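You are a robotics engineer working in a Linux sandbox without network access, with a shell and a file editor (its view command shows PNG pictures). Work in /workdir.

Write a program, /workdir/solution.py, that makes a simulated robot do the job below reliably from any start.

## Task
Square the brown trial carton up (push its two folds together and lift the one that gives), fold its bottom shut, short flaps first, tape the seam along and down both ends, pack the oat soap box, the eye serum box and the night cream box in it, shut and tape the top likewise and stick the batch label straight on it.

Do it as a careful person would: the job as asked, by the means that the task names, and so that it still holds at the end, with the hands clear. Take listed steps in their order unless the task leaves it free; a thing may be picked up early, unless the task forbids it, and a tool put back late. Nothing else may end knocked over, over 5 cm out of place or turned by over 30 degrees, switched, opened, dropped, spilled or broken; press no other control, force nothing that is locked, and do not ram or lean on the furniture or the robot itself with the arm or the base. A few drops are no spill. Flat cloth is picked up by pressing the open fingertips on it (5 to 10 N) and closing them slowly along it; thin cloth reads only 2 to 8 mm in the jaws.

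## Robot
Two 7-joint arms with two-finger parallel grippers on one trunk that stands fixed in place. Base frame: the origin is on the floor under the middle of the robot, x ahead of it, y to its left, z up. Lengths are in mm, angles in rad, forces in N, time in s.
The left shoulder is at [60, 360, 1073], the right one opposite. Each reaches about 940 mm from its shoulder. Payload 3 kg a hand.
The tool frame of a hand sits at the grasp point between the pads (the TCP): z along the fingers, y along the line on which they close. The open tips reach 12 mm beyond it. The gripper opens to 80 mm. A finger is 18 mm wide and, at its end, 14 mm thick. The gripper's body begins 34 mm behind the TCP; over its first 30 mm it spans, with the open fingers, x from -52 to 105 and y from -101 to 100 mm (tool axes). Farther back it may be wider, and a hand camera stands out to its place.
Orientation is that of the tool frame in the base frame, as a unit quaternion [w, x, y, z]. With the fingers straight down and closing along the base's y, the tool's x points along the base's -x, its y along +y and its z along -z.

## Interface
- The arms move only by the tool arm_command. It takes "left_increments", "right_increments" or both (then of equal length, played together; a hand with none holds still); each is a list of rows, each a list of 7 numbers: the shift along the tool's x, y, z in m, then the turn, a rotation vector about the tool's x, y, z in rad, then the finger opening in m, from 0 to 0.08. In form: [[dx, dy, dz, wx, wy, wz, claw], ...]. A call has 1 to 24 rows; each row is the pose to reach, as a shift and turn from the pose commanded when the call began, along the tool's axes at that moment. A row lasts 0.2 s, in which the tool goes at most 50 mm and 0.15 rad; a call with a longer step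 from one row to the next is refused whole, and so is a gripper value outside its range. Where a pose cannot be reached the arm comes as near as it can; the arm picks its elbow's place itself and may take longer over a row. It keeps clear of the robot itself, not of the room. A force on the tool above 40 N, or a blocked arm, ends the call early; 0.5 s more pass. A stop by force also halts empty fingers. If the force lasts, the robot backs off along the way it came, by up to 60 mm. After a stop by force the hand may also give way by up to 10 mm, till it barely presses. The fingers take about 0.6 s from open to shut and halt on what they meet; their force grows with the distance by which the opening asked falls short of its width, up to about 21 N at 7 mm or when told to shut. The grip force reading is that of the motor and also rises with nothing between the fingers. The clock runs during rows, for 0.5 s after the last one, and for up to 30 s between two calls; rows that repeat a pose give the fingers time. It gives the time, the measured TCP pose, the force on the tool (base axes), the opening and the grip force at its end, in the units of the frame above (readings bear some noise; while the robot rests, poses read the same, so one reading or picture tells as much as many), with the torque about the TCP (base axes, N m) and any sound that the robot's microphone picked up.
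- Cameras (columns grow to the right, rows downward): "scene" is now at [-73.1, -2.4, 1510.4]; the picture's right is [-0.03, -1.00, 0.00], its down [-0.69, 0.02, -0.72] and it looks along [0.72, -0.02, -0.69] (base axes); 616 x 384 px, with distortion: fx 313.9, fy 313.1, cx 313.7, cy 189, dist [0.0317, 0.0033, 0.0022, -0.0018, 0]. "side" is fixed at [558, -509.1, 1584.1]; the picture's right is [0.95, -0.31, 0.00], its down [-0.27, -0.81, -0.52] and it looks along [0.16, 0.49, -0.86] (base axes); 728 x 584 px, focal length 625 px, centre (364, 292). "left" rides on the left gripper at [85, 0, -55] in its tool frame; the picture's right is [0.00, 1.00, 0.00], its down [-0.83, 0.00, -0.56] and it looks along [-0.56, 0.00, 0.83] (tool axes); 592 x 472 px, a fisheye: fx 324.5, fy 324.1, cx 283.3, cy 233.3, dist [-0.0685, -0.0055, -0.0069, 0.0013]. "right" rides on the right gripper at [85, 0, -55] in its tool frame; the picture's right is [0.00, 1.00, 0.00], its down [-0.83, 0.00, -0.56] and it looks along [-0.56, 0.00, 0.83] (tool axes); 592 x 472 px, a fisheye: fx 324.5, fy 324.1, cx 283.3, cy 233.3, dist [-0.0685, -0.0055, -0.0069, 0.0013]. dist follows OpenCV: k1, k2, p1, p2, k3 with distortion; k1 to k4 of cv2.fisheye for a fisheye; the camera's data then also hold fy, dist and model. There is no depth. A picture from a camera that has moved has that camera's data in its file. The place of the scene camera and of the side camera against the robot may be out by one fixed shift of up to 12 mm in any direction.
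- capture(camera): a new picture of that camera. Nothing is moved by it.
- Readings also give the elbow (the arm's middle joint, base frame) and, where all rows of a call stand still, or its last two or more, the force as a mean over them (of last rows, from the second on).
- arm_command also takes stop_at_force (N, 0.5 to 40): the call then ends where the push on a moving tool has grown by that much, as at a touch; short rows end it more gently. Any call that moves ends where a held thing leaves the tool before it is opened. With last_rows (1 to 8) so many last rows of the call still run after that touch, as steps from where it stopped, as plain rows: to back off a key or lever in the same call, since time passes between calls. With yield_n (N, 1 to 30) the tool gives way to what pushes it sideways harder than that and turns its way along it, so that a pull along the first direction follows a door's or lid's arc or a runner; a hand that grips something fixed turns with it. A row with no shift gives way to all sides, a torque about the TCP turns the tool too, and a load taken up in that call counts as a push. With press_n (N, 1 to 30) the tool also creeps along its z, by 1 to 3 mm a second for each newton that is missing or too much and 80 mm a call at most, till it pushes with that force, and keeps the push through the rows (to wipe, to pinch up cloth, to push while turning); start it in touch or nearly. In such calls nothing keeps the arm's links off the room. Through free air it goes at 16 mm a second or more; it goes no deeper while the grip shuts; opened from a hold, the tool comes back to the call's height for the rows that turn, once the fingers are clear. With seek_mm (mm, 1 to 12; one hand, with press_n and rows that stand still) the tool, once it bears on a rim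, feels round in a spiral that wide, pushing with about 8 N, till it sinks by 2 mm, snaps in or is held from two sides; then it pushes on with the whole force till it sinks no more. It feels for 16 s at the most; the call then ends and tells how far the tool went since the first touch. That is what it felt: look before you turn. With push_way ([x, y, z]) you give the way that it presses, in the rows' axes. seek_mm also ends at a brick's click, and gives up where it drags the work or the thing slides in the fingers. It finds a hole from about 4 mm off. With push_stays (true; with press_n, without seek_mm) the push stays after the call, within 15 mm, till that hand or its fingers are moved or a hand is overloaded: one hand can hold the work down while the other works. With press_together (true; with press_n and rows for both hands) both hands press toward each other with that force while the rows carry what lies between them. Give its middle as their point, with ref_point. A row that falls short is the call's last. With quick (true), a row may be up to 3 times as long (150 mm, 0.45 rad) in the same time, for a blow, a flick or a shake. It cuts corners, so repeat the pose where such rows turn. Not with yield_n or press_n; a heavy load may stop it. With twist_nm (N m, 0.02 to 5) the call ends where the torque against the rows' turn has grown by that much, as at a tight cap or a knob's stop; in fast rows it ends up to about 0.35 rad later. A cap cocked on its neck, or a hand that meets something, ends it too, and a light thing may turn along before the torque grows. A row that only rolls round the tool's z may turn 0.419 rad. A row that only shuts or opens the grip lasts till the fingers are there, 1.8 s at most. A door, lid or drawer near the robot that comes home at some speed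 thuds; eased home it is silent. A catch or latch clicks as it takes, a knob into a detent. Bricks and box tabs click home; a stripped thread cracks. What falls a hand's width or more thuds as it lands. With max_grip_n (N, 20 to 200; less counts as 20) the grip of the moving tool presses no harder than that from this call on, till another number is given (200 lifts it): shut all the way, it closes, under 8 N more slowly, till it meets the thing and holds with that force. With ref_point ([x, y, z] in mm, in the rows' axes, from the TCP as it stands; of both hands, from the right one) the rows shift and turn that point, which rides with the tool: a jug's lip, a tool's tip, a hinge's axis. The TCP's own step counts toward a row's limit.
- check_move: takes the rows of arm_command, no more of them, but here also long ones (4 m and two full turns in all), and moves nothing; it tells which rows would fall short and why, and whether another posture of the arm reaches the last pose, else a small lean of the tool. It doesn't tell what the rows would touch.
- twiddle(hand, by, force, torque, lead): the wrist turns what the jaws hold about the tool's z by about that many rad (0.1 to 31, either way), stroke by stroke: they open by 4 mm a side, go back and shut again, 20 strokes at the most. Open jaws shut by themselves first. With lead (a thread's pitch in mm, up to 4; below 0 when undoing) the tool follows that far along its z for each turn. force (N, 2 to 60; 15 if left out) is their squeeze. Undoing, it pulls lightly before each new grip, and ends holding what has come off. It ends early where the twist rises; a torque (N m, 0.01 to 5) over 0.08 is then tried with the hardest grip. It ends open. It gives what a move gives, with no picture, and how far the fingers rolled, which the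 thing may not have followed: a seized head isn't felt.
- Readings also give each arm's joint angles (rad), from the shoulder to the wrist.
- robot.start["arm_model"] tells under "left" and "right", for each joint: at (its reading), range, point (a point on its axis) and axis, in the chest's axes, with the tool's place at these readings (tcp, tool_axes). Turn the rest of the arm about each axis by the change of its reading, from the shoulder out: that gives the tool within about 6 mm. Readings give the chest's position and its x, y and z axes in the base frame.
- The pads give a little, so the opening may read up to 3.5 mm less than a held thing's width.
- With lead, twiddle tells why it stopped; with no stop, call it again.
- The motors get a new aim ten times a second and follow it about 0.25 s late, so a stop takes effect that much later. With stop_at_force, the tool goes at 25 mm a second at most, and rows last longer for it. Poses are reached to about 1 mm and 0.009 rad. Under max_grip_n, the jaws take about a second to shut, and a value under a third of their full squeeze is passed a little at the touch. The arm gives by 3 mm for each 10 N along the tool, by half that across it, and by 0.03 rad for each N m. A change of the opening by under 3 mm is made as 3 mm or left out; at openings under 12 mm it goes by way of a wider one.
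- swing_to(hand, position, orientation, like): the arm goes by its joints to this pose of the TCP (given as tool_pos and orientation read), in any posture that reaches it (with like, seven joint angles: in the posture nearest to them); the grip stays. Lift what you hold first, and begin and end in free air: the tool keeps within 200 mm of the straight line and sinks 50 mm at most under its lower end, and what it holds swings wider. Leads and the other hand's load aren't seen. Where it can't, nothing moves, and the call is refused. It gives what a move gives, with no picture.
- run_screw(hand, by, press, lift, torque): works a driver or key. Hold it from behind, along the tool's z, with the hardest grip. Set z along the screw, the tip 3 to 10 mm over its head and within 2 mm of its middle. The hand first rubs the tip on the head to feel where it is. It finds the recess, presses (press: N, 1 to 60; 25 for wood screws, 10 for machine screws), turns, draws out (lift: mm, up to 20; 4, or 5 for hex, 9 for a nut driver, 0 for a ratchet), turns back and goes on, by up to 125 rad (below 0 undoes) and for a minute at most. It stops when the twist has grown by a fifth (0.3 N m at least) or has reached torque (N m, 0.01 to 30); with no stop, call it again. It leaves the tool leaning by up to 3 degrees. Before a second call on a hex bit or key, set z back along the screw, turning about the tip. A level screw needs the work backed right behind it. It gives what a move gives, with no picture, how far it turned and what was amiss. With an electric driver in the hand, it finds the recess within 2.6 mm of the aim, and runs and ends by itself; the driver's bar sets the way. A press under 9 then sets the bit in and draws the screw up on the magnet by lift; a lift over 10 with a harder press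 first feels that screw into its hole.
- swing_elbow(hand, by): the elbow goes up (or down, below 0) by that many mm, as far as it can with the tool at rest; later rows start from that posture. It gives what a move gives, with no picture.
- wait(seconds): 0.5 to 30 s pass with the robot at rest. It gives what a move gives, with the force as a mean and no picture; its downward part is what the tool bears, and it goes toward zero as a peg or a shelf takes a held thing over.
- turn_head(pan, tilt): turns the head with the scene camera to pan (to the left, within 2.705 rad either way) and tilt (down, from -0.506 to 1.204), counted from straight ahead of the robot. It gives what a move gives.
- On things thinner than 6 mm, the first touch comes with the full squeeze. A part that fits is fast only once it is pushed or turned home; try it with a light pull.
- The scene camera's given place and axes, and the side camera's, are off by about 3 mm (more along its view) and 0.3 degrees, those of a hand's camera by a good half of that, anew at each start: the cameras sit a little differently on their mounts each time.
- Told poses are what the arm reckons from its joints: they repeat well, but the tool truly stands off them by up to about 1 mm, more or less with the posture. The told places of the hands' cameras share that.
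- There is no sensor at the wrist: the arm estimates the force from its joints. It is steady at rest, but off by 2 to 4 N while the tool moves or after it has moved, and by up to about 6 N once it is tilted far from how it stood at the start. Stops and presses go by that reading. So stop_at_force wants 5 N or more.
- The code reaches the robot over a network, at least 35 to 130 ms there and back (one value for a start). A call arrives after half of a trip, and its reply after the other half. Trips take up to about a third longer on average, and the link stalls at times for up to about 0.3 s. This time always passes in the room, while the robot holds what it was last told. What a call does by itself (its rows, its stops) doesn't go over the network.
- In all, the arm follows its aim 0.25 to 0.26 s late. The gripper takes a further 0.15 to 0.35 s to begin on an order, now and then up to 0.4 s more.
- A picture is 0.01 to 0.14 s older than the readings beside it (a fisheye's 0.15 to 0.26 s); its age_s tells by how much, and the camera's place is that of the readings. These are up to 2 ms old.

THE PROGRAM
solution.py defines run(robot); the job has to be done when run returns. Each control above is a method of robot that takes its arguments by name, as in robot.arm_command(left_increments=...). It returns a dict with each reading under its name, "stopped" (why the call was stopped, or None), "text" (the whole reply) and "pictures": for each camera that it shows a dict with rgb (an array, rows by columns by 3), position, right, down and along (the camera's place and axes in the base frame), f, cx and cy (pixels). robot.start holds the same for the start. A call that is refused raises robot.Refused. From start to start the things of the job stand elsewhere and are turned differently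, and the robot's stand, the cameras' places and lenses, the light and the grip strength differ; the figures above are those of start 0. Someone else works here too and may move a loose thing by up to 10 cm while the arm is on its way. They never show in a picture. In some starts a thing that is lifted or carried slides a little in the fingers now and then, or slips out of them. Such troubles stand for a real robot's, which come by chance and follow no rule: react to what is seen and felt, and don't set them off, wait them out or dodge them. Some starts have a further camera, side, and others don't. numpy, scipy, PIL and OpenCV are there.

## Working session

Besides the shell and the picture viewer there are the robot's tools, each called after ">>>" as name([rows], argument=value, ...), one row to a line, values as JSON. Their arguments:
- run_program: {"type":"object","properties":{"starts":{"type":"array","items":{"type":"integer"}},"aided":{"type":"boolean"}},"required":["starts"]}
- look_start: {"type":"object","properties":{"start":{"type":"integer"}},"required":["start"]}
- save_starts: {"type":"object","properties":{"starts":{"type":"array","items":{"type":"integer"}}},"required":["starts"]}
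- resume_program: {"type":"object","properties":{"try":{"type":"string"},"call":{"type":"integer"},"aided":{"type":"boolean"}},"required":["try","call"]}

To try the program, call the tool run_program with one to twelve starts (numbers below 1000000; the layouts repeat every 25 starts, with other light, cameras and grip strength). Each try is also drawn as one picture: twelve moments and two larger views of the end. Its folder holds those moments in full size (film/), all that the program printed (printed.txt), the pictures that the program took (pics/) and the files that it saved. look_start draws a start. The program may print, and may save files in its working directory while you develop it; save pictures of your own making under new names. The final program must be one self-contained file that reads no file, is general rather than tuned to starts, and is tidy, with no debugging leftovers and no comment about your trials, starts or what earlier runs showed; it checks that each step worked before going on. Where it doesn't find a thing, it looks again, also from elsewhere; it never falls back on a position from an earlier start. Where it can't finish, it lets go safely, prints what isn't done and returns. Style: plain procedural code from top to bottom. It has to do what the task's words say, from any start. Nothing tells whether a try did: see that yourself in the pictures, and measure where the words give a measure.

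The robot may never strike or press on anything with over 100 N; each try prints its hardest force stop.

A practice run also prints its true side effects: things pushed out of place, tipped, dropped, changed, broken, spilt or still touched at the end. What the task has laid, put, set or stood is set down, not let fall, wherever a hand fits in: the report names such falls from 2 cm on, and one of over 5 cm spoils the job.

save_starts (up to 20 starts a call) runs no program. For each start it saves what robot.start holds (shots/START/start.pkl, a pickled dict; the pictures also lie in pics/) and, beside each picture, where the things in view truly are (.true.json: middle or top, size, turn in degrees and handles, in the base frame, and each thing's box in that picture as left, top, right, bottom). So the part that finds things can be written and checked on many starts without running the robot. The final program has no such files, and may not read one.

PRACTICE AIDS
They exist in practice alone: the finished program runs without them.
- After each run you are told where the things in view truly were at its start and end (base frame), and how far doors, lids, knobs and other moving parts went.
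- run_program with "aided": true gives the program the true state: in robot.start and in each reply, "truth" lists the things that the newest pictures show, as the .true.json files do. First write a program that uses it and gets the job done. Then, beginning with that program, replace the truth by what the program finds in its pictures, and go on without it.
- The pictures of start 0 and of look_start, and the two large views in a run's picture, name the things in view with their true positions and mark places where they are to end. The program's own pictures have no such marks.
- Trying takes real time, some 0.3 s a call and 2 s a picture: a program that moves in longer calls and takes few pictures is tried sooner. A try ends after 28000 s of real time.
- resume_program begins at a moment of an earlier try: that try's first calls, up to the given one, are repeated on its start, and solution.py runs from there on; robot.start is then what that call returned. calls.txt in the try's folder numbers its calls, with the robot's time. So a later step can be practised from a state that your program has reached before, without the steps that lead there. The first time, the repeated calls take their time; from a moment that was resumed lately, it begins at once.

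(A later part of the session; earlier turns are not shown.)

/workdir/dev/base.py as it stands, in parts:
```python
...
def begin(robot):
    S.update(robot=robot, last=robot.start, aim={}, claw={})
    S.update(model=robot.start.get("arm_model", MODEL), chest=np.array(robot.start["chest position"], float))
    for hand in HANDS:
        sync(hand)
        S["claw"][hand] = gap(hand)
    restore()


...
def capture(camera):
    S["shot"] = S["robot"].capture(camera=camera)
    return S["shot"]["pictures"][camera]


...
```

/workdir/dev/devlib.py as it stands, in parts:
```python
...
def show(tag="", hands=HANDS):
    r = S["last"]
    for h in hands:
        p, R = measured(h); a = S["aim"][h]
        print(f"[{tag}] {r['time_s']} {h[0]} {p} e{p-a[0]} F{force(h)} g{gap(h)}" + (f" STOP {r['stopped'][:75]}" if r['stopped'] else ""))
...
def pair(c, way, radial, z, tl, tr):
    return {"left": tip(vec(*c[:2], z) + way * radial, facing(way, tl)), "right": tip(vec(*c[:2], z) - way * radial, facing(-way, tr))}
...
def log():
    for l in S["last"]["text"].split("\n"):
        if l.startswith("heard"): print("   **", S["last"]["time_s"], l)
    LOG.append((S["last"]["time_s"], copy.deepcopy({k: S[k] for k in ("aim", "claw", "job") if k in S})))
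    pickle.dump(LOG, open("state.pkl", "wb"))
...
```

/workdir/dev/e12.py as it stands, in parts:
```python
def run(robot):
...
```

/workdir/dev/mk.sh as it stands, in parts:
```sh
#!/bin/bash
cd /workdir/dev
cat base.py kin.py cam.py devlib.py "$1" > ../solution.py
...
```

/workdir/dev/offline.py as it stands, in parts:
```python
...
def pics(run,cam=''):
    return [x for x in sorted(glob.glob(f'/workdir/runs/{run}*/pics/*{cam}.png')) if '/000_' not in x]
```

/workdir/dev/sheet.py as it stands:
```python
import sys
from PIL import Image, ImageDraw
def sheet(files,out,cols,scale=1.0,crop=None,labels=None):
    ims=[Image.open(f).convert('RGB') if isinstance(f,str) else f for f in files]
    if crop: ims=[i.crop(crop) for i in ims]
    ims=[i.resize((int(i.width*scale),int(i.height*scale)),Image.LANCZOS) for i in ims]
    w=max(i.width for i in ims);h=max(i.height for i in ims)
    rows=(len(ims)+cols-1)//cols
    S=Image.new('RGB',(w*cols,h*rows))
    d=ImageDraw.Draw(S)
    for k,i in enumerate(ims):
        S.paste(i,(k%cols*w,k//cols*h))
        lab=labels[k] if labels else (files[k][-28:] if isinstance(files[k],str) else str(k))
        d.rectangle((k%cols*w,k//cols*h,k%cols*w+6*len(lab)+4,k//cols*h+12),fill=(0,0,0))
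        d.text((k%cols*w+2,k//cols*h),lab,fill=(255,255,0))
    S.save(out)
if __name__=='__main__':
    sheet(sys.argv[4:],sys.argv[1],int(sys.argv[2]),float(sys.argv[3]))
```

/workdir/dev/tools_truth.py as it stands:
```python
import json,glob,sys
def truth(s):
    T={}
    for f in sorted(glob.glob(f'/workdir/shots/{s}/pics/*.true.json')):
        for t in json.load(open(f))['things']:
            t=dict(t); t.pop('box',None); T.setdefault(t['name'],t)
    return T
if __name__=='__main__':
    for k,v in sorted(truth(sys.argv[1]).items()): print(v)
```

View /tmp/a.png

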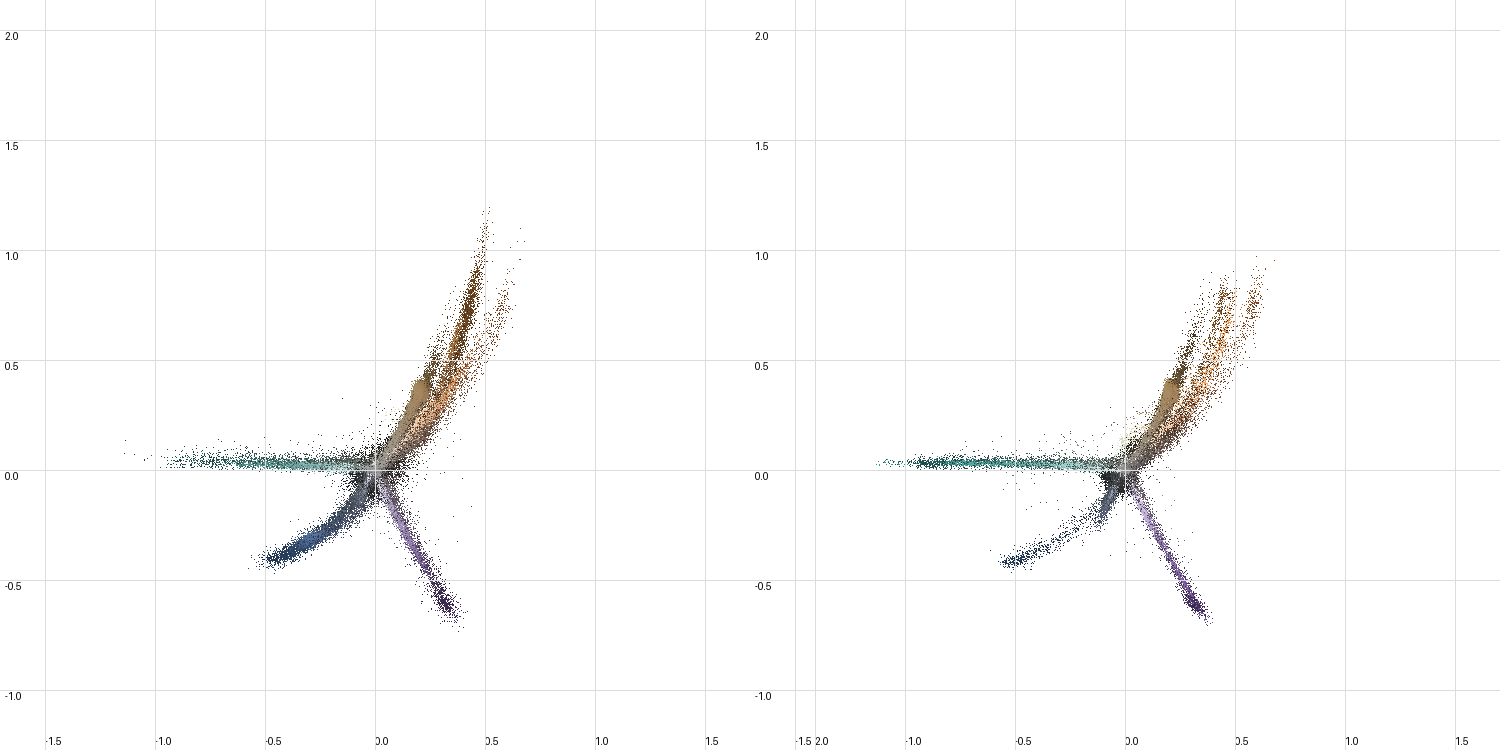

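```bash
mkdir -p /workdir/src; cd /workdir/src; cat > a_motion.py <<'E'
"""Erects, tapes, packs, shuts and labels a carton with two arms.

Lengths are in mm and angles in degrees, in the base frame. A pose is (position, rotation matrix).
A step that cannot be finished raises RuntimeError; run() then lets go and says what is left.
"""
import re

import cv2
import numpy as np
from scipy.spatial.transform import Rotation

HANDS = ("left", "right")
X, Y, UP = np.eye(3)
TABLE = 730.0
TIP = 12.6                        # from the TCP to the ends of the fingers
LENGTH, WIDTH = 223.0, 153.0      # the carton, from the middle of a wall to that of the opposite one
WALL, FLAP, CARD = 101.0, 75.0, 3.0
BOXES = {"oat soap box": ("orange", (80.0, 52.0, 30.0)),
         "eye serum box": ("teal", (100.0, 34.0, 34.0)),
         "night cream box": ("purple", (52.0, 52.0, 40.0))}

S = {}                            # the robot, its last reply, the poses and openings last asked, what is known


# ---------------------------------------------------------------- geometry

def vec(*numbers):
    return np.array(numbers, float)


def unit(v):
    return np.asarray(v, float) / np.linalg.norm(v)


def sin(degrees):
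    return np.sin(np.radians(degrees))


def cos(degrees):
    return np.cos(np.radians(degrees))


def wrap(degrees, period=360.0):
    return (degrees + period / 2) % period - period / 2


def heading(degrees):
    return vec(cos(degrees), sin(degrees), 0)


def azimuth(v):
    return np.degrees(np.arctan2(v[1], v[0]))


def level(p, z):
    return vec(p[0], p[1], z)


def turned(axis, degrees):
    return Rotation.from_rotvec(unit(axis) * np.radians(degrees)).as_matrix()


def axes(z, x):
    """Tool orientation with the fingers along z and the camera on the side of x."""
    z = unit(z)
    x = unit(x - z * np.dot(x, z))
    return np.column_stack([x, np.cross(z, x), z])


def facing(way, tilt=0.0):
    """Fingers down and the camera toward the azimuth way; the wrist leans that way by tilt."""
    return axes(-UP * cos(tilt) - heading(way) * sin(tilt), heading(way))


def by_tip(p, r):
    """The pose that has the ends of the fingers at p."""
    return p - TIP * r[:, 2], r


def shoulder(hand):
    return S["chest"] + vec(60, 360 if hand == "left" else -360, 0)


def in_reach(hand, pose):
    back = shoulder(hand) - (pose[0] - 207 * pose[1][:, 2])
    along = back @ pose[1][:, 2]
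    return np.hypot(along, np.sqrt(back @ back - along ** 2) - 88) < 703


def roll_of(hand, pose):
    """How far the wrist is rolled from the middle of its range."""
    lean = Rotation.align_vectors([-UP], [pose[1][:, 2]])[0].as_matrix()
    middle = azimuth(pose[0] - shoulder(hand)) + (135 if hand == "left" else 225)
    return wrap(azimuth(lean @ pose[1][:, 0]) - middle), middle, Rotation.from_matrix(lean.T).as_rotvec()


# ---------------------------------------------------------------- moving

def measured(hand):
    w, x, y, z = S["last"][hand + "_orientation"]
    return vec(*S["last"][hand + "_tool_pos"]), Rotation.from_quat([x, y, z, w]).as_matrix()


def force(hand):
    return vec(*S["last"][hand + "_wrist_force"])


def gap(hand):
    return S["last"][hand + "_finger_gap"]


def need(good, trouble):
    if not good:
        raise RuntimeError(trouble)


def blend(a, b, t):
    turn = Rotation.from_matrix(a[1].T @ b[1]).as_rotvec()
    return a[0] + (b[0] - a[0]) * t, a[1] @ Rotation.from_rotvec(turn * t).as_matrix()


def rows_for(paths, step, turn):
    """Cuts each hand's list of poses into the same number of short steps."""
    dense = {hand: [] for hand in paths}
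    at = {hand: S["aim"][hand] for hand in paths}
    for k in range(max(map(len, paths.values()))):
        goal = {hand: path[min(k, len(path) - 1)] for hand, path in paths.items()}
        count = max(max(np.linalg.norm(goal[hand][0] - at[hand][0]) / step,
                        Rotation.from_matrix(at[hand][1].T @ goal[hand][1]).magnitude() / turn) for hand in paths)
        count = max(1, int(np.ceil(count - 1e-6)))
        for hand in paths:
            dense[hand] += [blend(at[hand], goal[hand], (i + 1) / count) for i in range(count)]
        at = goal
    return dense


def attempt(paths, step=40.0, turn=0.13, claw=None, **options):
    """Moves hands through lists of poses, in step with each other. Returns why they stopped early, or None."""
    if claw is not None:
        S["claw"].update({hand: float(np.clip(claw, 0, 80)) for hand in paths})
    dense = rows_for(paths, step, turn)
    for first in range(0, len(next(iter(dense.values()))), 24):
        part = {hand: [S["aim"][hand]] + poses[first:first + 24] for hand, poses in dense.items()}
        rows = {hand + "_increments": [
            [*map(float, poses[0][1].T @ (p - poses[0][0]) / 1000),
             *map(float, Rotation.from_matrix(poses[0][1].T @ r).as_rotvec()), S["claw"][hand] / 1000]
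            for p, r in poses[1:]] for hand, poses in part.items()}
        S["last"] = S["robot"].arm_command(**rows, **options)
        S["sounds"] += re.findall(r"\w+", " ".join(re.findall(r"heard:(.*)", S["last"]["text"])))
        why = S["last"]["stopped"] or ("out of reach" if "out of reach" in S["last"]["text"] else None)
        for hand, poses in part.items():
            if why and "lies on the row's line" in why:
                row = int(re.search(r"row (\d+)", why).group(1))
                near = poses[max(0, row - 3):row + 1]
                fine = [blend(a, b, t) for a, b in zip(near, near[1:]) for t in np.linspace(0, 1, 41)]
                S["aim"][hand] = min(fine, key=lambda pose: np.linalg.norm(pose[0] - measured(hand)[0]))
            else:
                S["aim"][hand] = measured(hand) if why or "press_n" in options else poses[-1]
        if why:
            for hand in HANDS:
                if hand not in paths and "force" in why:
                    S["aim"][hand] = measured(hand)
            return why
    return None


def follow(paths, **options):
    why = attempt(paths, **options)
    need(why is None, f"a move was stopped ({why})")


def move(hand, p=None, r=None, **options):
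    aim = S["aim"][hand]
    follow({hand: [(aim[0] if p is None else p, aim[1] if r is None else r)]}, **options)


def shift(hand, by, **options):
    move(hand, S["aim"][hand][0] + by, **options)


def both(pairs, **options):
    """Moves the two hands through a list of (left pose, right pose)."""
    follow({"left": [pair[0] for pair in pairs], "right": [pair[1] for pair in pairs]}, **options)


def feel(hand, p, newtons=6.0):
    """Moves slowly toward p. Tells whether the hand met something on the way."""
    why = attempt({hand: [(p, S["aim"][hand][1])]}, step=5, stop_at_force=newtons)
    need(why is None or "force" in why, f"a move was stopped ({why})")
    return why is not None


def pause(seconds):
    S["last"] = S["robot"].wait(seconds=seconds)


def route(hand, pose, height):
    """Poses that lead up to a height, across and down to a pose, rolling the wrist the way that it can go."""
    start = S["aim"][hand]
    ends = [(level(p, max(p[2], height)), r) for p, r in (start, pose)]
    (roll0, middle0, lean0), (roll1, middle1, lean1) = roll_of(hand, ends[0]), roll_of(hand, ends[1])
    way0, way1 = middle0 + roll0, middle1 + roll1
    across = [(ends[0][0] + (ends[1][0] - ends[0][0]) * t,
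               Rotation.from_rotvec(lean0 + (lean1 - lean0) * t).as_matrix() @ facing(way0 + (way1 - way0) * t))
              for t in (0.25, 0.5, 0.75)]
    for k, (p, r) in enumerate(across):
        while not in_reach(hand, (p, r)):
            p = p + 10 * unit(shoulder(hand) - p) * [1, 1, 0]
        across[k] = p, r
    return [ends[0], *across, ends[1], pose]


def travel(hand, pose, height, **options):
    follow({hand: route(hand, pose, height)}, **options)


def travel_both(pair, height, **options):
    follow({hand: route(hand, pose, height) for hand, pose in zip(HANDS, pair)}, **options)


def rest_pose(hand):
    return vec(520, 430 if hand == "left" else -430, 1080), facing(180)


def rest(*hands):
    follow({hand: route(hand, rest_pose(hand), 1050) for hand in hands})
E
cat > b_vision.py <<'E'


# ---------------------------------------------------------------- seeing

def project(picture, points):
    """Pixel places (column, row) of points, and whether they lie in the picture."""
    d = points - picture["position"]
    x, y, z = d @ picture["right"], d @ picture["down"], d @ picture["along"]
    k = picture.get("dist", np.zeros(5))
    if picture.get("model") == "fisheye":
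        r = np.maximum(np.hypot(x, y), 1e-9)
        a = np.minimum(np.arctan2(r, z), 1.4)
        scale = a * (1 + k[0] * a**2 + k[1] * a**4 + k[2] * a**6 + k[3] * a**8) / r
        u, v = x * scale, y * scale
        clear = (a < 0.93) & (v < 0.24)      # inside the lens's circle and above the hand's own fingers
    else:
        x, y = np.clip(x / np.maximum(z, 1e-3), -3, 3), np.clip(y / np.maximum(z, 1e-3), -3, 3)
        r2 = x * x + y * y
        scale = 1 + k[0] * r2 + k[1] * r2**2 + k[4] * r2**3
        u = x * scale + 2 * k[2] * x * y + k[3] * (r2 + 2 * x * x)
        v = y * scale + k[2] * (r2 + 2 * y * y) + 2 * k[3] * x * y
        clear = z > 0
    column, row = picture["f"] * u + picture["cx"], picture.get("fy", picture["f"]) * v + picture["cy"]
    rows, columns = picture["rgb"].shape[:2]
    return column, row, clear & (column >= 1) & (column < columns - 2) & (row >= 1) & (row < rows - 2)


def colours_at(picture, points):
    column, row, seen = project(picture, points)
    return cv2.remap(picture["rgb"], column.astype(np.float32), row.astype(np.float32), cv2.INTER_LINEAR), seen


def snapshot(camera):
    """A new picture, with the colour that the grey table has in it."""
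    if camera != "scene":
        pause(0.5)
    picture = dict(S["robot"].capture(camera=camera)["pictures"][camera])
    return with_grey(picture)


def with_grey(picture):
    xs, ys = np.meshgrid(np.arange(610, 900, 4.0), np.arange(-550, 850, 4.0))
    rgb, seen = colours_at(picture, np.dstack([xs, ys, np.full_like(xs, TABLE)]))
    rgb = rgb[seen & (rgb.min(2) > 70)].astype(float)
    tint = 1 - rgb.min(1) / rgb.max(1)
    dull = rgb[tint <= np.percentile(tint, 10) + 0.08] if len(rgb) > 200 else np.full((1, 3), 150.0)
    picture["grey"] = np.median(dull, axis=0)
    return picture


def chart(picture, origin, across, along, size, grain):
    """The picture redrawn on a plane round origin: columns run across, rows along, grain mm to a cell."""
    us, vs = [np.arange(-half, half + grain / 2, grain) for half in size]
    points = origin + us[None, :, None] * across + vs[:, None, None] * along
    rgb, seen = colours_at(picture, points)
    rgb = (cv2.GaussianBlur(rgb.astype(np.float32), (0, 0), 0.8) + 4) / (picture["grey"] + 4)
    return {"eye": vec(*picture["position"]), "points": points, "seen": seen, "grain": grain, "across": across,
            "along": along, "light": rgb.mean(2), "red": np.log(rgb[..., 0] / rgb[..., 1]),
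            "yellow": np.log(rgb[..., 1] / rgb[..., 2])}


def from_above(picture, middle, size, grain, z=TABLE):
    """A chart of the level plane z, round the place where middle shows against that plane."""
    eye = vec(*picture["position"])
    return chart(picture, eye + (middle - eye) * (z - eye[2]) / (middle[2] - eye[2]), X, Y, size, grain)


def tinted(view, colour):
    red, yellow, lit = view["red"], view["yellow"], view["seen"] & (view["light"] > 0.16)
    return lit & {"brown": (red * 0.5 + yellow * 0.87 > 0.22) & (yellow > 0.15) & (red > 0.05),
                  "orange": (red > 0.2) & (red - 0.5 * yellow > 0.1) & (yellow > 0.08),
                  "teal": (red < -0.2) & (yellow > 0.3 * red),
                  "purple": (yellow < -0.17) & (red > 0.06),
                  "blue": (yellow < -0.12) & (red < -0.07) & (yellow < 0.45 * red),
                  "grey": np.hypot(red, yellow) < 0.15,
                  "white": (np.hypot(red, yellow) < 0.2) & (view["light"] > 1.2)}[colour]


def patches(view, mask, join=0.0, least=100.0):
    """The parts of a mask, largest first; those less than join apart count as one."""
    mask = cv2.morphologyEx(mask.astype(np.uint8), cv2.MORPH_OPEN, np.ones((2, 2), np.uint8))
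    size = 2 * int(join / view["grain"] / 2) + 1
    count, labels = cv2.connectedComponents(
        cv2.dilate(mask, cv2.getStructuringElement(cv2.MORPH_ELLIPSE, (size, size))))
    areas = np.bincount(labels[mask > 0], minlength=count) * view["grain"] ** 2
    return [(labels == k) & (mask > 0) for k in np.argsort(-areas) if k and areas[k] >= least]


def filled(mask):
    """The convex outline of a mask, filled."""
    hull = cv2.convexHull(cv2.findNonZero(mask.astype(np.uint8)))
    return cv2.fillConvexPoly(np.zeros(mask.shape, np.uint8), hull, 1) > 0


def raised(view, point, z):
    """Where the line of sight through a point of a chart passes the height z."""
    return view["eye"] + (point - view["eye"]) * (z - view["eye"][2]) / (point[2] - view["eye"][2])


def shadow(view, parts):
    """The cells of a chart that convex parts, each given by its corners, would hide."""
    eye, corner = view["eye"], view["points"][0, 0]
    normal = np.cross(view["across"], view["along"])
    image = np.zeros(view["seen"].shape, np.uint8)
    for part in parts:
        d = part - eye
        d = eye - corner + d * ((corner - eye) @ normal / (d @ normal))[:, None]
        cells = np.clip(np.column_stack([d @ view["across"], d @ view["along"]]) / view["grain"], -9000, 9000)
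        cv2.fillConvexPoly(image, cv2.convexHull(np.round(cells * 16).astype(np.int32)), 255, cv2.LINE_AA, 4)
    return cv2.erode(image, np.ones((3, 3), np.uint8)) / np.float32(510) + image / np.float32(510)


def fit(view, mask, trusted, shape, guess, blurs=(12, 5, 2)):
    """The numbers for which shape(*numbers) best covers a mask, and the share of the two that then agrees."""
    numbers, target = vec(*guess), mask.astype(np.float32)
    for blur in blurs:
        def misfit(values):
            return cv2.GaussianBlur((shadow(view, shape(*values)) - target) * trusted, (0, 0),
                                    blur / view["grain"])[::2, ::2].ravel()
        for _ in range(8):
            now = misfit(numbers)
            slopes = np.column_stack([(misfit(numbers + d) - now) / 0.7 for d in 0.7 * np.eye(len(numbers))])
            change = -np.linalg.solve(slopes.T @ slopes + 1e-3 * np.eye(len(numbers)), slopes.T @ now)
            numbers += change / max(1.0, np.abs(change).max() / (2 * blur))
            if np.abs(change).max() < 0.04 * blur:
                break
    drawn = shadow(view, shape(*numbers)) > 0.5
    return numbers, (drawn & mask & trusted).sum() / max(1, ((drawn | mask) & trusted).sum())


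def block(x, y, yaw, size, bottom=TABLE):
    """The corners of an upright block."""
    return np.array([vec(x, y, bottom + c * size[2]) + heading(yaw) * a * size[0] + heading(yaw + 90) * b * size[1]
                     for a in (-0.5, 0.5) for b in (-0.5, 0.5) for c in (0, 1)])


def over_table(view, margin=8.0):
    points = view["points"]
    return view["seen"] & (points[..., 0] > S["front"] + margin) & (points[..., 1] > S["edge"] + margin)


def look_down(hand, p, height, way=180.0):
    """A picture of the hand's camera from above p, or from as near to there as the arm reaches."""
    pose = level(p, height), facing(way)
    while not in_reach(hand, pose):
        pose = pose[0] + 10 * unit(shoulder(hand) - pose[0]) * [1, 1, 0], pose[1]
    travel(hand, pose, height)
    return snapshot(hand)


def overview(picture):
    return chart(picture, vec(760, 150, TABLE), X, Y, (300, 800), 3.0)


def table_edges(picture):
    """The x of the table's front edge and the y of its right edge."""
    view = overview(picture)
    bare = tinted(view, "grey") & (view["light"] > 0.6)
    xs, ys = view["points"][0, :, 0], view["points"][:, 0, 1]
    rise = np.cumsum(bare[(ys > -330) & (ys < 620)].mean(0)[::-1] - 0.22)[::-1]
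    front = xs[np.argmax(rise)]
    rise = np.cumsum(bare[ys < 0][:, (xs > front + 20) & (xs < front + 300)].mean(1)[::-1] - 0.4)[::-1]
    return front, ys[np.argmax(rise)]


def spot_box(picture, name):
    """Roughly where a box lies, from a picture of the whole table; None if it does not show."""
    colour, size = BOXES[name]
    view = overview(picture)
    mask = tinted(view, colour) & over_table(view, -10) & (view["points"][..., 0] < 990)
    found = [raised(view, view["points"][part].mean(0), TABLE + 0.8 * size[2]) for part in patches(view, mask, 30, 400)]
    found = [p for p in found if p[1] < S["edge"] + 750]
    return found[0] if found else None


def locate_box(picture, name, near, floor=TABLE):
    """The middle of a box's foot and the azimuth of its length; None if it does not show in full."""
    colour, size = BOXES[name]
    view = from_above(picture, level(near, floor + size[2]), (200, 200), 1.25, floor)
    found = patches(view, tinted(view, colour) & over_table(view, -30), 36, 400)
    if not found:
        return None
    mask = filled(found[0])
    middle = raised(view, view["points"][mask].mean(0), floor + size[2] / 2)
    (_, _), (a, b), slant = cv2.minAreaRect(cv2.findNonZero(mask.astype(np.uint8)))
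    slant += 90 * (a < b)
    tries = [fit(view, mask, view["seen"], lambda x, y, yaw: [block(x, y, yaw, size, floor)],
                 (*middle[:2], slant + more), (5, 2)) for more in ((0, 30, 60) if size[0] == size[1] else (0,))]
    (x, y, yaw), share = max(tries, key=lambda result: result[1])
    whole = view["seen"][shadow(view, [block(x, y, yaw, size, floor)]) > 0.5].mean() > 0.9
    return (vec(x, y, floor), yaw) if share > 0.82 and whole else None


def carton_mask(view, near, within):
    """The brown patch that is the carton, with its holes and slits closed."""
    around = np.linalg.norm(view["points"][..., :2] - near[:2], axis=2) < within
    brown = (tinted(view, "brown") & over_table(view) & around).astype(np.uint8)
    size = 2 * int(4 / view["grain"]) + 1
    brown = cv2.morphologyEx(brown, cv2.MORPH_CLOSE, np.ones((size, size), np.uint8))
    found = patches(view, brown, 0, 8000)
    if not found:
        return None
    outline = cv2.findContours(found[0].astype(np.uint8), cv2.RETR_EXTERNAL, cv2.CHAIN_APPROX_SIMPLE)[0]
    return cv2.drawContours(np.zeros(brown.shape, np.uint8), outline, -1, 1, -1) > 0


def locate_flat(picture):
    """The middle of the flat carton and the azimuth from its right fold to its left; None if it does not show."""
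    view = overview(picture)
    mask = carton_mask(view, vec(720, S["edge"] + 550), 520)
    if mask is None:
        return None
    middle = view["points"][mask].mean(0)
    slant = wrap(cv2.minAreaRect(cv2.findNonZero(mask.astype(np.uint8)))[2], 90) + 90
    view = chart(picture, middle, X, Y, (230, 260), 2.0)
    mask = carton_mask(view, middle, 260)
    if mask is None:
        return None
    size = (LENGTH + WIDTH - 2, WALL + 2 * FLAP - 1, 8)
    (x, y, yaw), share = fit(view, mask, over_table(view), lambda x, y, yaw: [block(x, y, yaw, size)],
                             (*middle[:2], slant))
    return (vec(x, y, TABLE), yaw) if share > 0.9 else None
E
cat > off.py <<'E'
import json,glob,pickle,sys,time
for f in ('a_motion','b_vision'): exec(open(f'/workdir/src/{f}.py').read())
sys.path.insert(0,'/workdir/dev')
from PIL import Image, ImageDraw
from sheet import sheet
from tools_truth import truth
np.set_printoptions(precision=1, suppress=True, linewidth=200)
S['chest']=vec(0,0,1073)
def load(path):
    path=path.replace('.png','')
    p=json.load(open(path+'.json'))
    for k in ('position','right','down','along','dist'):
        if k in p: p[k]=np.array(p[k],float)
    p['rgb']=np.array(Image.open(path+'.png').convert('RGB'))
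    return with_grey(p)
def pics(run,cam=''):
    return [x for x in sorted(glob.glob(f'/workdir/runs/{run}*/pics/*{cam}.png'),key=lambda x:int(x.split('/')[-1].split('_')[0])) if '/000_' not in x]
def drawn(picture,view,masks=(),k=1):
    rgb=colours_at(picture,view['points'])[0].copy(); rgb[~view['seen']]//=2
    rgb=cv2.resize(rgb,None,fx=k,fy=k)
    for m,c in zip(masks,((0,255,0),(255,0,255),(0,255,255))):
        cv2.drawContours(rgb,cv2.findContours((cv2.resize(m.astype(np.float32),None,fx=k,fy=k)>0.5).astype(np.uint8),cv2.RETR_LIST,cv2.CHAIN_APPROX_NONE)[0],-1,c,1)
    return Image.fromarray(rgb)
def tile(ims,cols,out='/tmp/a.png'):
    w,h=max(i.width for i in ims),max(i.height for i in ims)
    im=Image.new('RGB',(w*cols,h*((len(ims)+cols-1)//cols)))
    for i,a in enumerate(ims): im.paste(a,(w*(i%cols),h*(i//cols)))
    im.save(out)
E
python3 - <<'E'
exec(open('/workdir/src/off.py').read())
for s in range(30):
    T=truth(s); p=load(f'/workdir/shots/{s}/pics/000_scene.png'); r=load(f'/workdir/shots/{s}/pics/000_right.png')
    S['front'],S['edge']=table_edges(p); o=f"{s:2d} {S['front']:.0f} {S['edge']:.0f}"
    t0=time.time()
    for n in BOXES:
        c=vec(*T[n]['centre']); q=spot_box(p,n); o+=f" | {'-' if q is None else round(np.linalg.norm((q-c)[:2]))}"
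        q=locate_box(r,n,c); o+=' -' if q is None else f" {(q[0]-c)[:2]} {wrap(q[1]-T[n]['yaw'],90 if 'cream' in n else 180):.1f}"
    q=locate_flat(p); t=T.get('brown trial carton')
    if q is None: o+=' || none'
    elif t: o+=f" || {(q[0]-vec(*t['centre'])-heading(t['yaw'])*75)[:2]} {wrap(q[1]-t['yaw'],180):.1f}"
    print(o, f"{time.time()-t0:.1f}s")
E
```

```text
 0 556 -575 | 18 - | 4 - | 14 - || [ 6.3 -9.2] 1.5 0.4s
 1 541 -422 | 23 [0.6 1. ] 1.7 | 15 [1.5 1.5] 0.2 | 20 [1.8 0.8] 0.0 0.3s
 2 544 -575 | 24 - | 26 - | 4 [1.9 1.5] -0.5 || [-2.7  0.9] 2.3 0.4s
 3 604 -518 | 4 - | 4 - | 14 - 0.2s
 4 556 -359 | 19 - | 19 - | 13 [ 2.7 -1.5] 0.5 || [ 9.  13.7] 1.2 0.3s
 5 541 -557 | 30 - | 27 - | 28 [ 0.  -0.6] -0.9 || [-10.    9.7] 1.6 0.4s
 6 559 -512 | 45 [ 2.1 -1.5] -1.1 | 14 [ 1.1 -2.7] -1.5 | 10 - || [6.8 6.8] 0.7 0.2s
 7 541 -422 | 25 - | 15 - | 18 [-0.   1.2] -1.3 || [-5.5  0.2] 1.7 0.4s
 8 553 -521 | 16 - | 4 - | 9 - 0.2s
 9 595 -563 | 39 [-3.6  3.3] 1.0 | 28 - | 24 [-3.9  1.4] -0.6 || [-5.7  8.2] 1.8 0.4s
10 553 -413 | 13 - | 21 - | 18 [2.4 0.6] -0.6 || [6.4 5.1] 1.0 0.3s
11 562 -368 | 2 [ 1.9 -3.1] 0.1 | 19 - | 7 [ 1.8 -2.7] 0.4 || [17.   1.5] 1.2 0.3s
12 559 -425 | 3 [-1.1  1.3] -0.9 | 4 [-2.7 -0.5] 0.3 | 6 [-2.5 -2. ] 0.8 0.3s
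13 592 -368 | 18 [1.1 3.5] -0.4 | 14 [1.7 4.1] 0.8 | 23 [1.1 3.5] 2.1 || none 0.4s
14 592 -572 | 22 [0.  0.7] 0.4 | 17 - | 18 [-1.8 -0.6] -0.8 || [-4.7  1.4] 1.8 0.3s
15 550 -572 | 10 - | 14 [-1.4 -0.1] 0.8 | 10 [1.2 0.6] 0.0 0.3s
16 541 -518 | 21 [ 0.4 -1.4] -0.5 | 16 [3.2 2.6] -0.3 | 17 [2.6 2.2] 1.5 || [-4.3  1.7] 2.0 0.3s
17 553 -458 | 26 - | 15 - | 23 [ 2.6 -0.5] 5.5 0.4s
18 553 -416 | 12 - | 13 [1.2 1.3] 1.2 | 12 [ 0.6 -0.1] -1.4 || [5.1 1.3] 1.6 0.3s
19 553 -374 | 7 [ 0.6 -0.8] -1.6 | 8 - | 10 [-0.5 -0.1] 0.2 || [ 7.6 -0.2] 2.2 0.3s
20 556 -365 | 8 [-1.9 -1.1] -0.1 | 5 - | 16 [-3. -2.] -1.2 || [5.8 3.8] 0.8 0.3s
21 553 -563 | 20 - | 16 [3.7 0.9] -0.6 | 11 [5.4 0.4] -0.9 || [5.1 7. ] 0.9 0.3s
22 598 -533 | 24 - | 20 - | 7 [-2.   0.6] -0.5 || [ -1.  -11.7] 2.5 0.3s
23 550 -521 | 15 - | 13 - | 13 - || [ 1.7 -1.7] 2.0 0.2s
24 547 -449 | 38 [ 1.8 -2.1] 0.1 | 36 - | 21 [1.4 0.3] -2.2 || [-2.4 18.3] 1.4 0.3s
25 550 -566 | 23 - | 17 - | 24 - 0.4s
26 556 -425 | 7 [-1.7 -2.1] 0.3 | 3 [ 0.5 -1.5] -0.3 | 6 [ 0.9 -0.8] -0.2 || [ 6.6 -2.5] 1.2 0.3s
27 553 -560 | 21 [1.4 0.5] -1.1 | 17 [1.7 1.4] 0.5 | 12 [1.6 1.7] 0.1 || [5.4 4.8] 1.3 0.3s
28 592 -503 | 21 [0.5 1.2] 0.8 | 22 [0.1 0.3] -3.3 | 32 [-1.2  2.9] 2.2 0.3s
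29 562 -365 | 12 - | 13 [ 2.  -3.7] 0.1 | 8 [ 3.7 -2.2] 1.0 0.3s
```

```bash
cd /workdir; ls; ls src dev runs | head -120
```

```text
__pycache__
dev
pics
runs
shots
solution.py
src
start0
dev:
base.py
cam.py
devlib.py
e1.py
e10.py
e11.py
e12.py
e2.py
e3.py
e4.py
e5.py
e6.py
e7.py
e8.py
e9.py
kin.py
mk.sh
offline.py
sheet.py
tools_truth.py

runs:
003_start0
004_start0
005_start0
006_start2
007_start2
008_start2
009_start2
010_start0
011_start0
012_start2
013_start2
014_start2
015_start2
016_start0
017_start0
018_start0
019_start0
020_start2
021_start2
022_start2
023_start2
024_start2
025_start2
026_start2
027_start2
028_start2
029_start2
030_start2
031_start2
032_start2
033_start2
034_start2
035_start2
036_start2
037_start2
038_start2
039_start0
040_start0

src:
a_motion.py
b_vision.py
off.py
```

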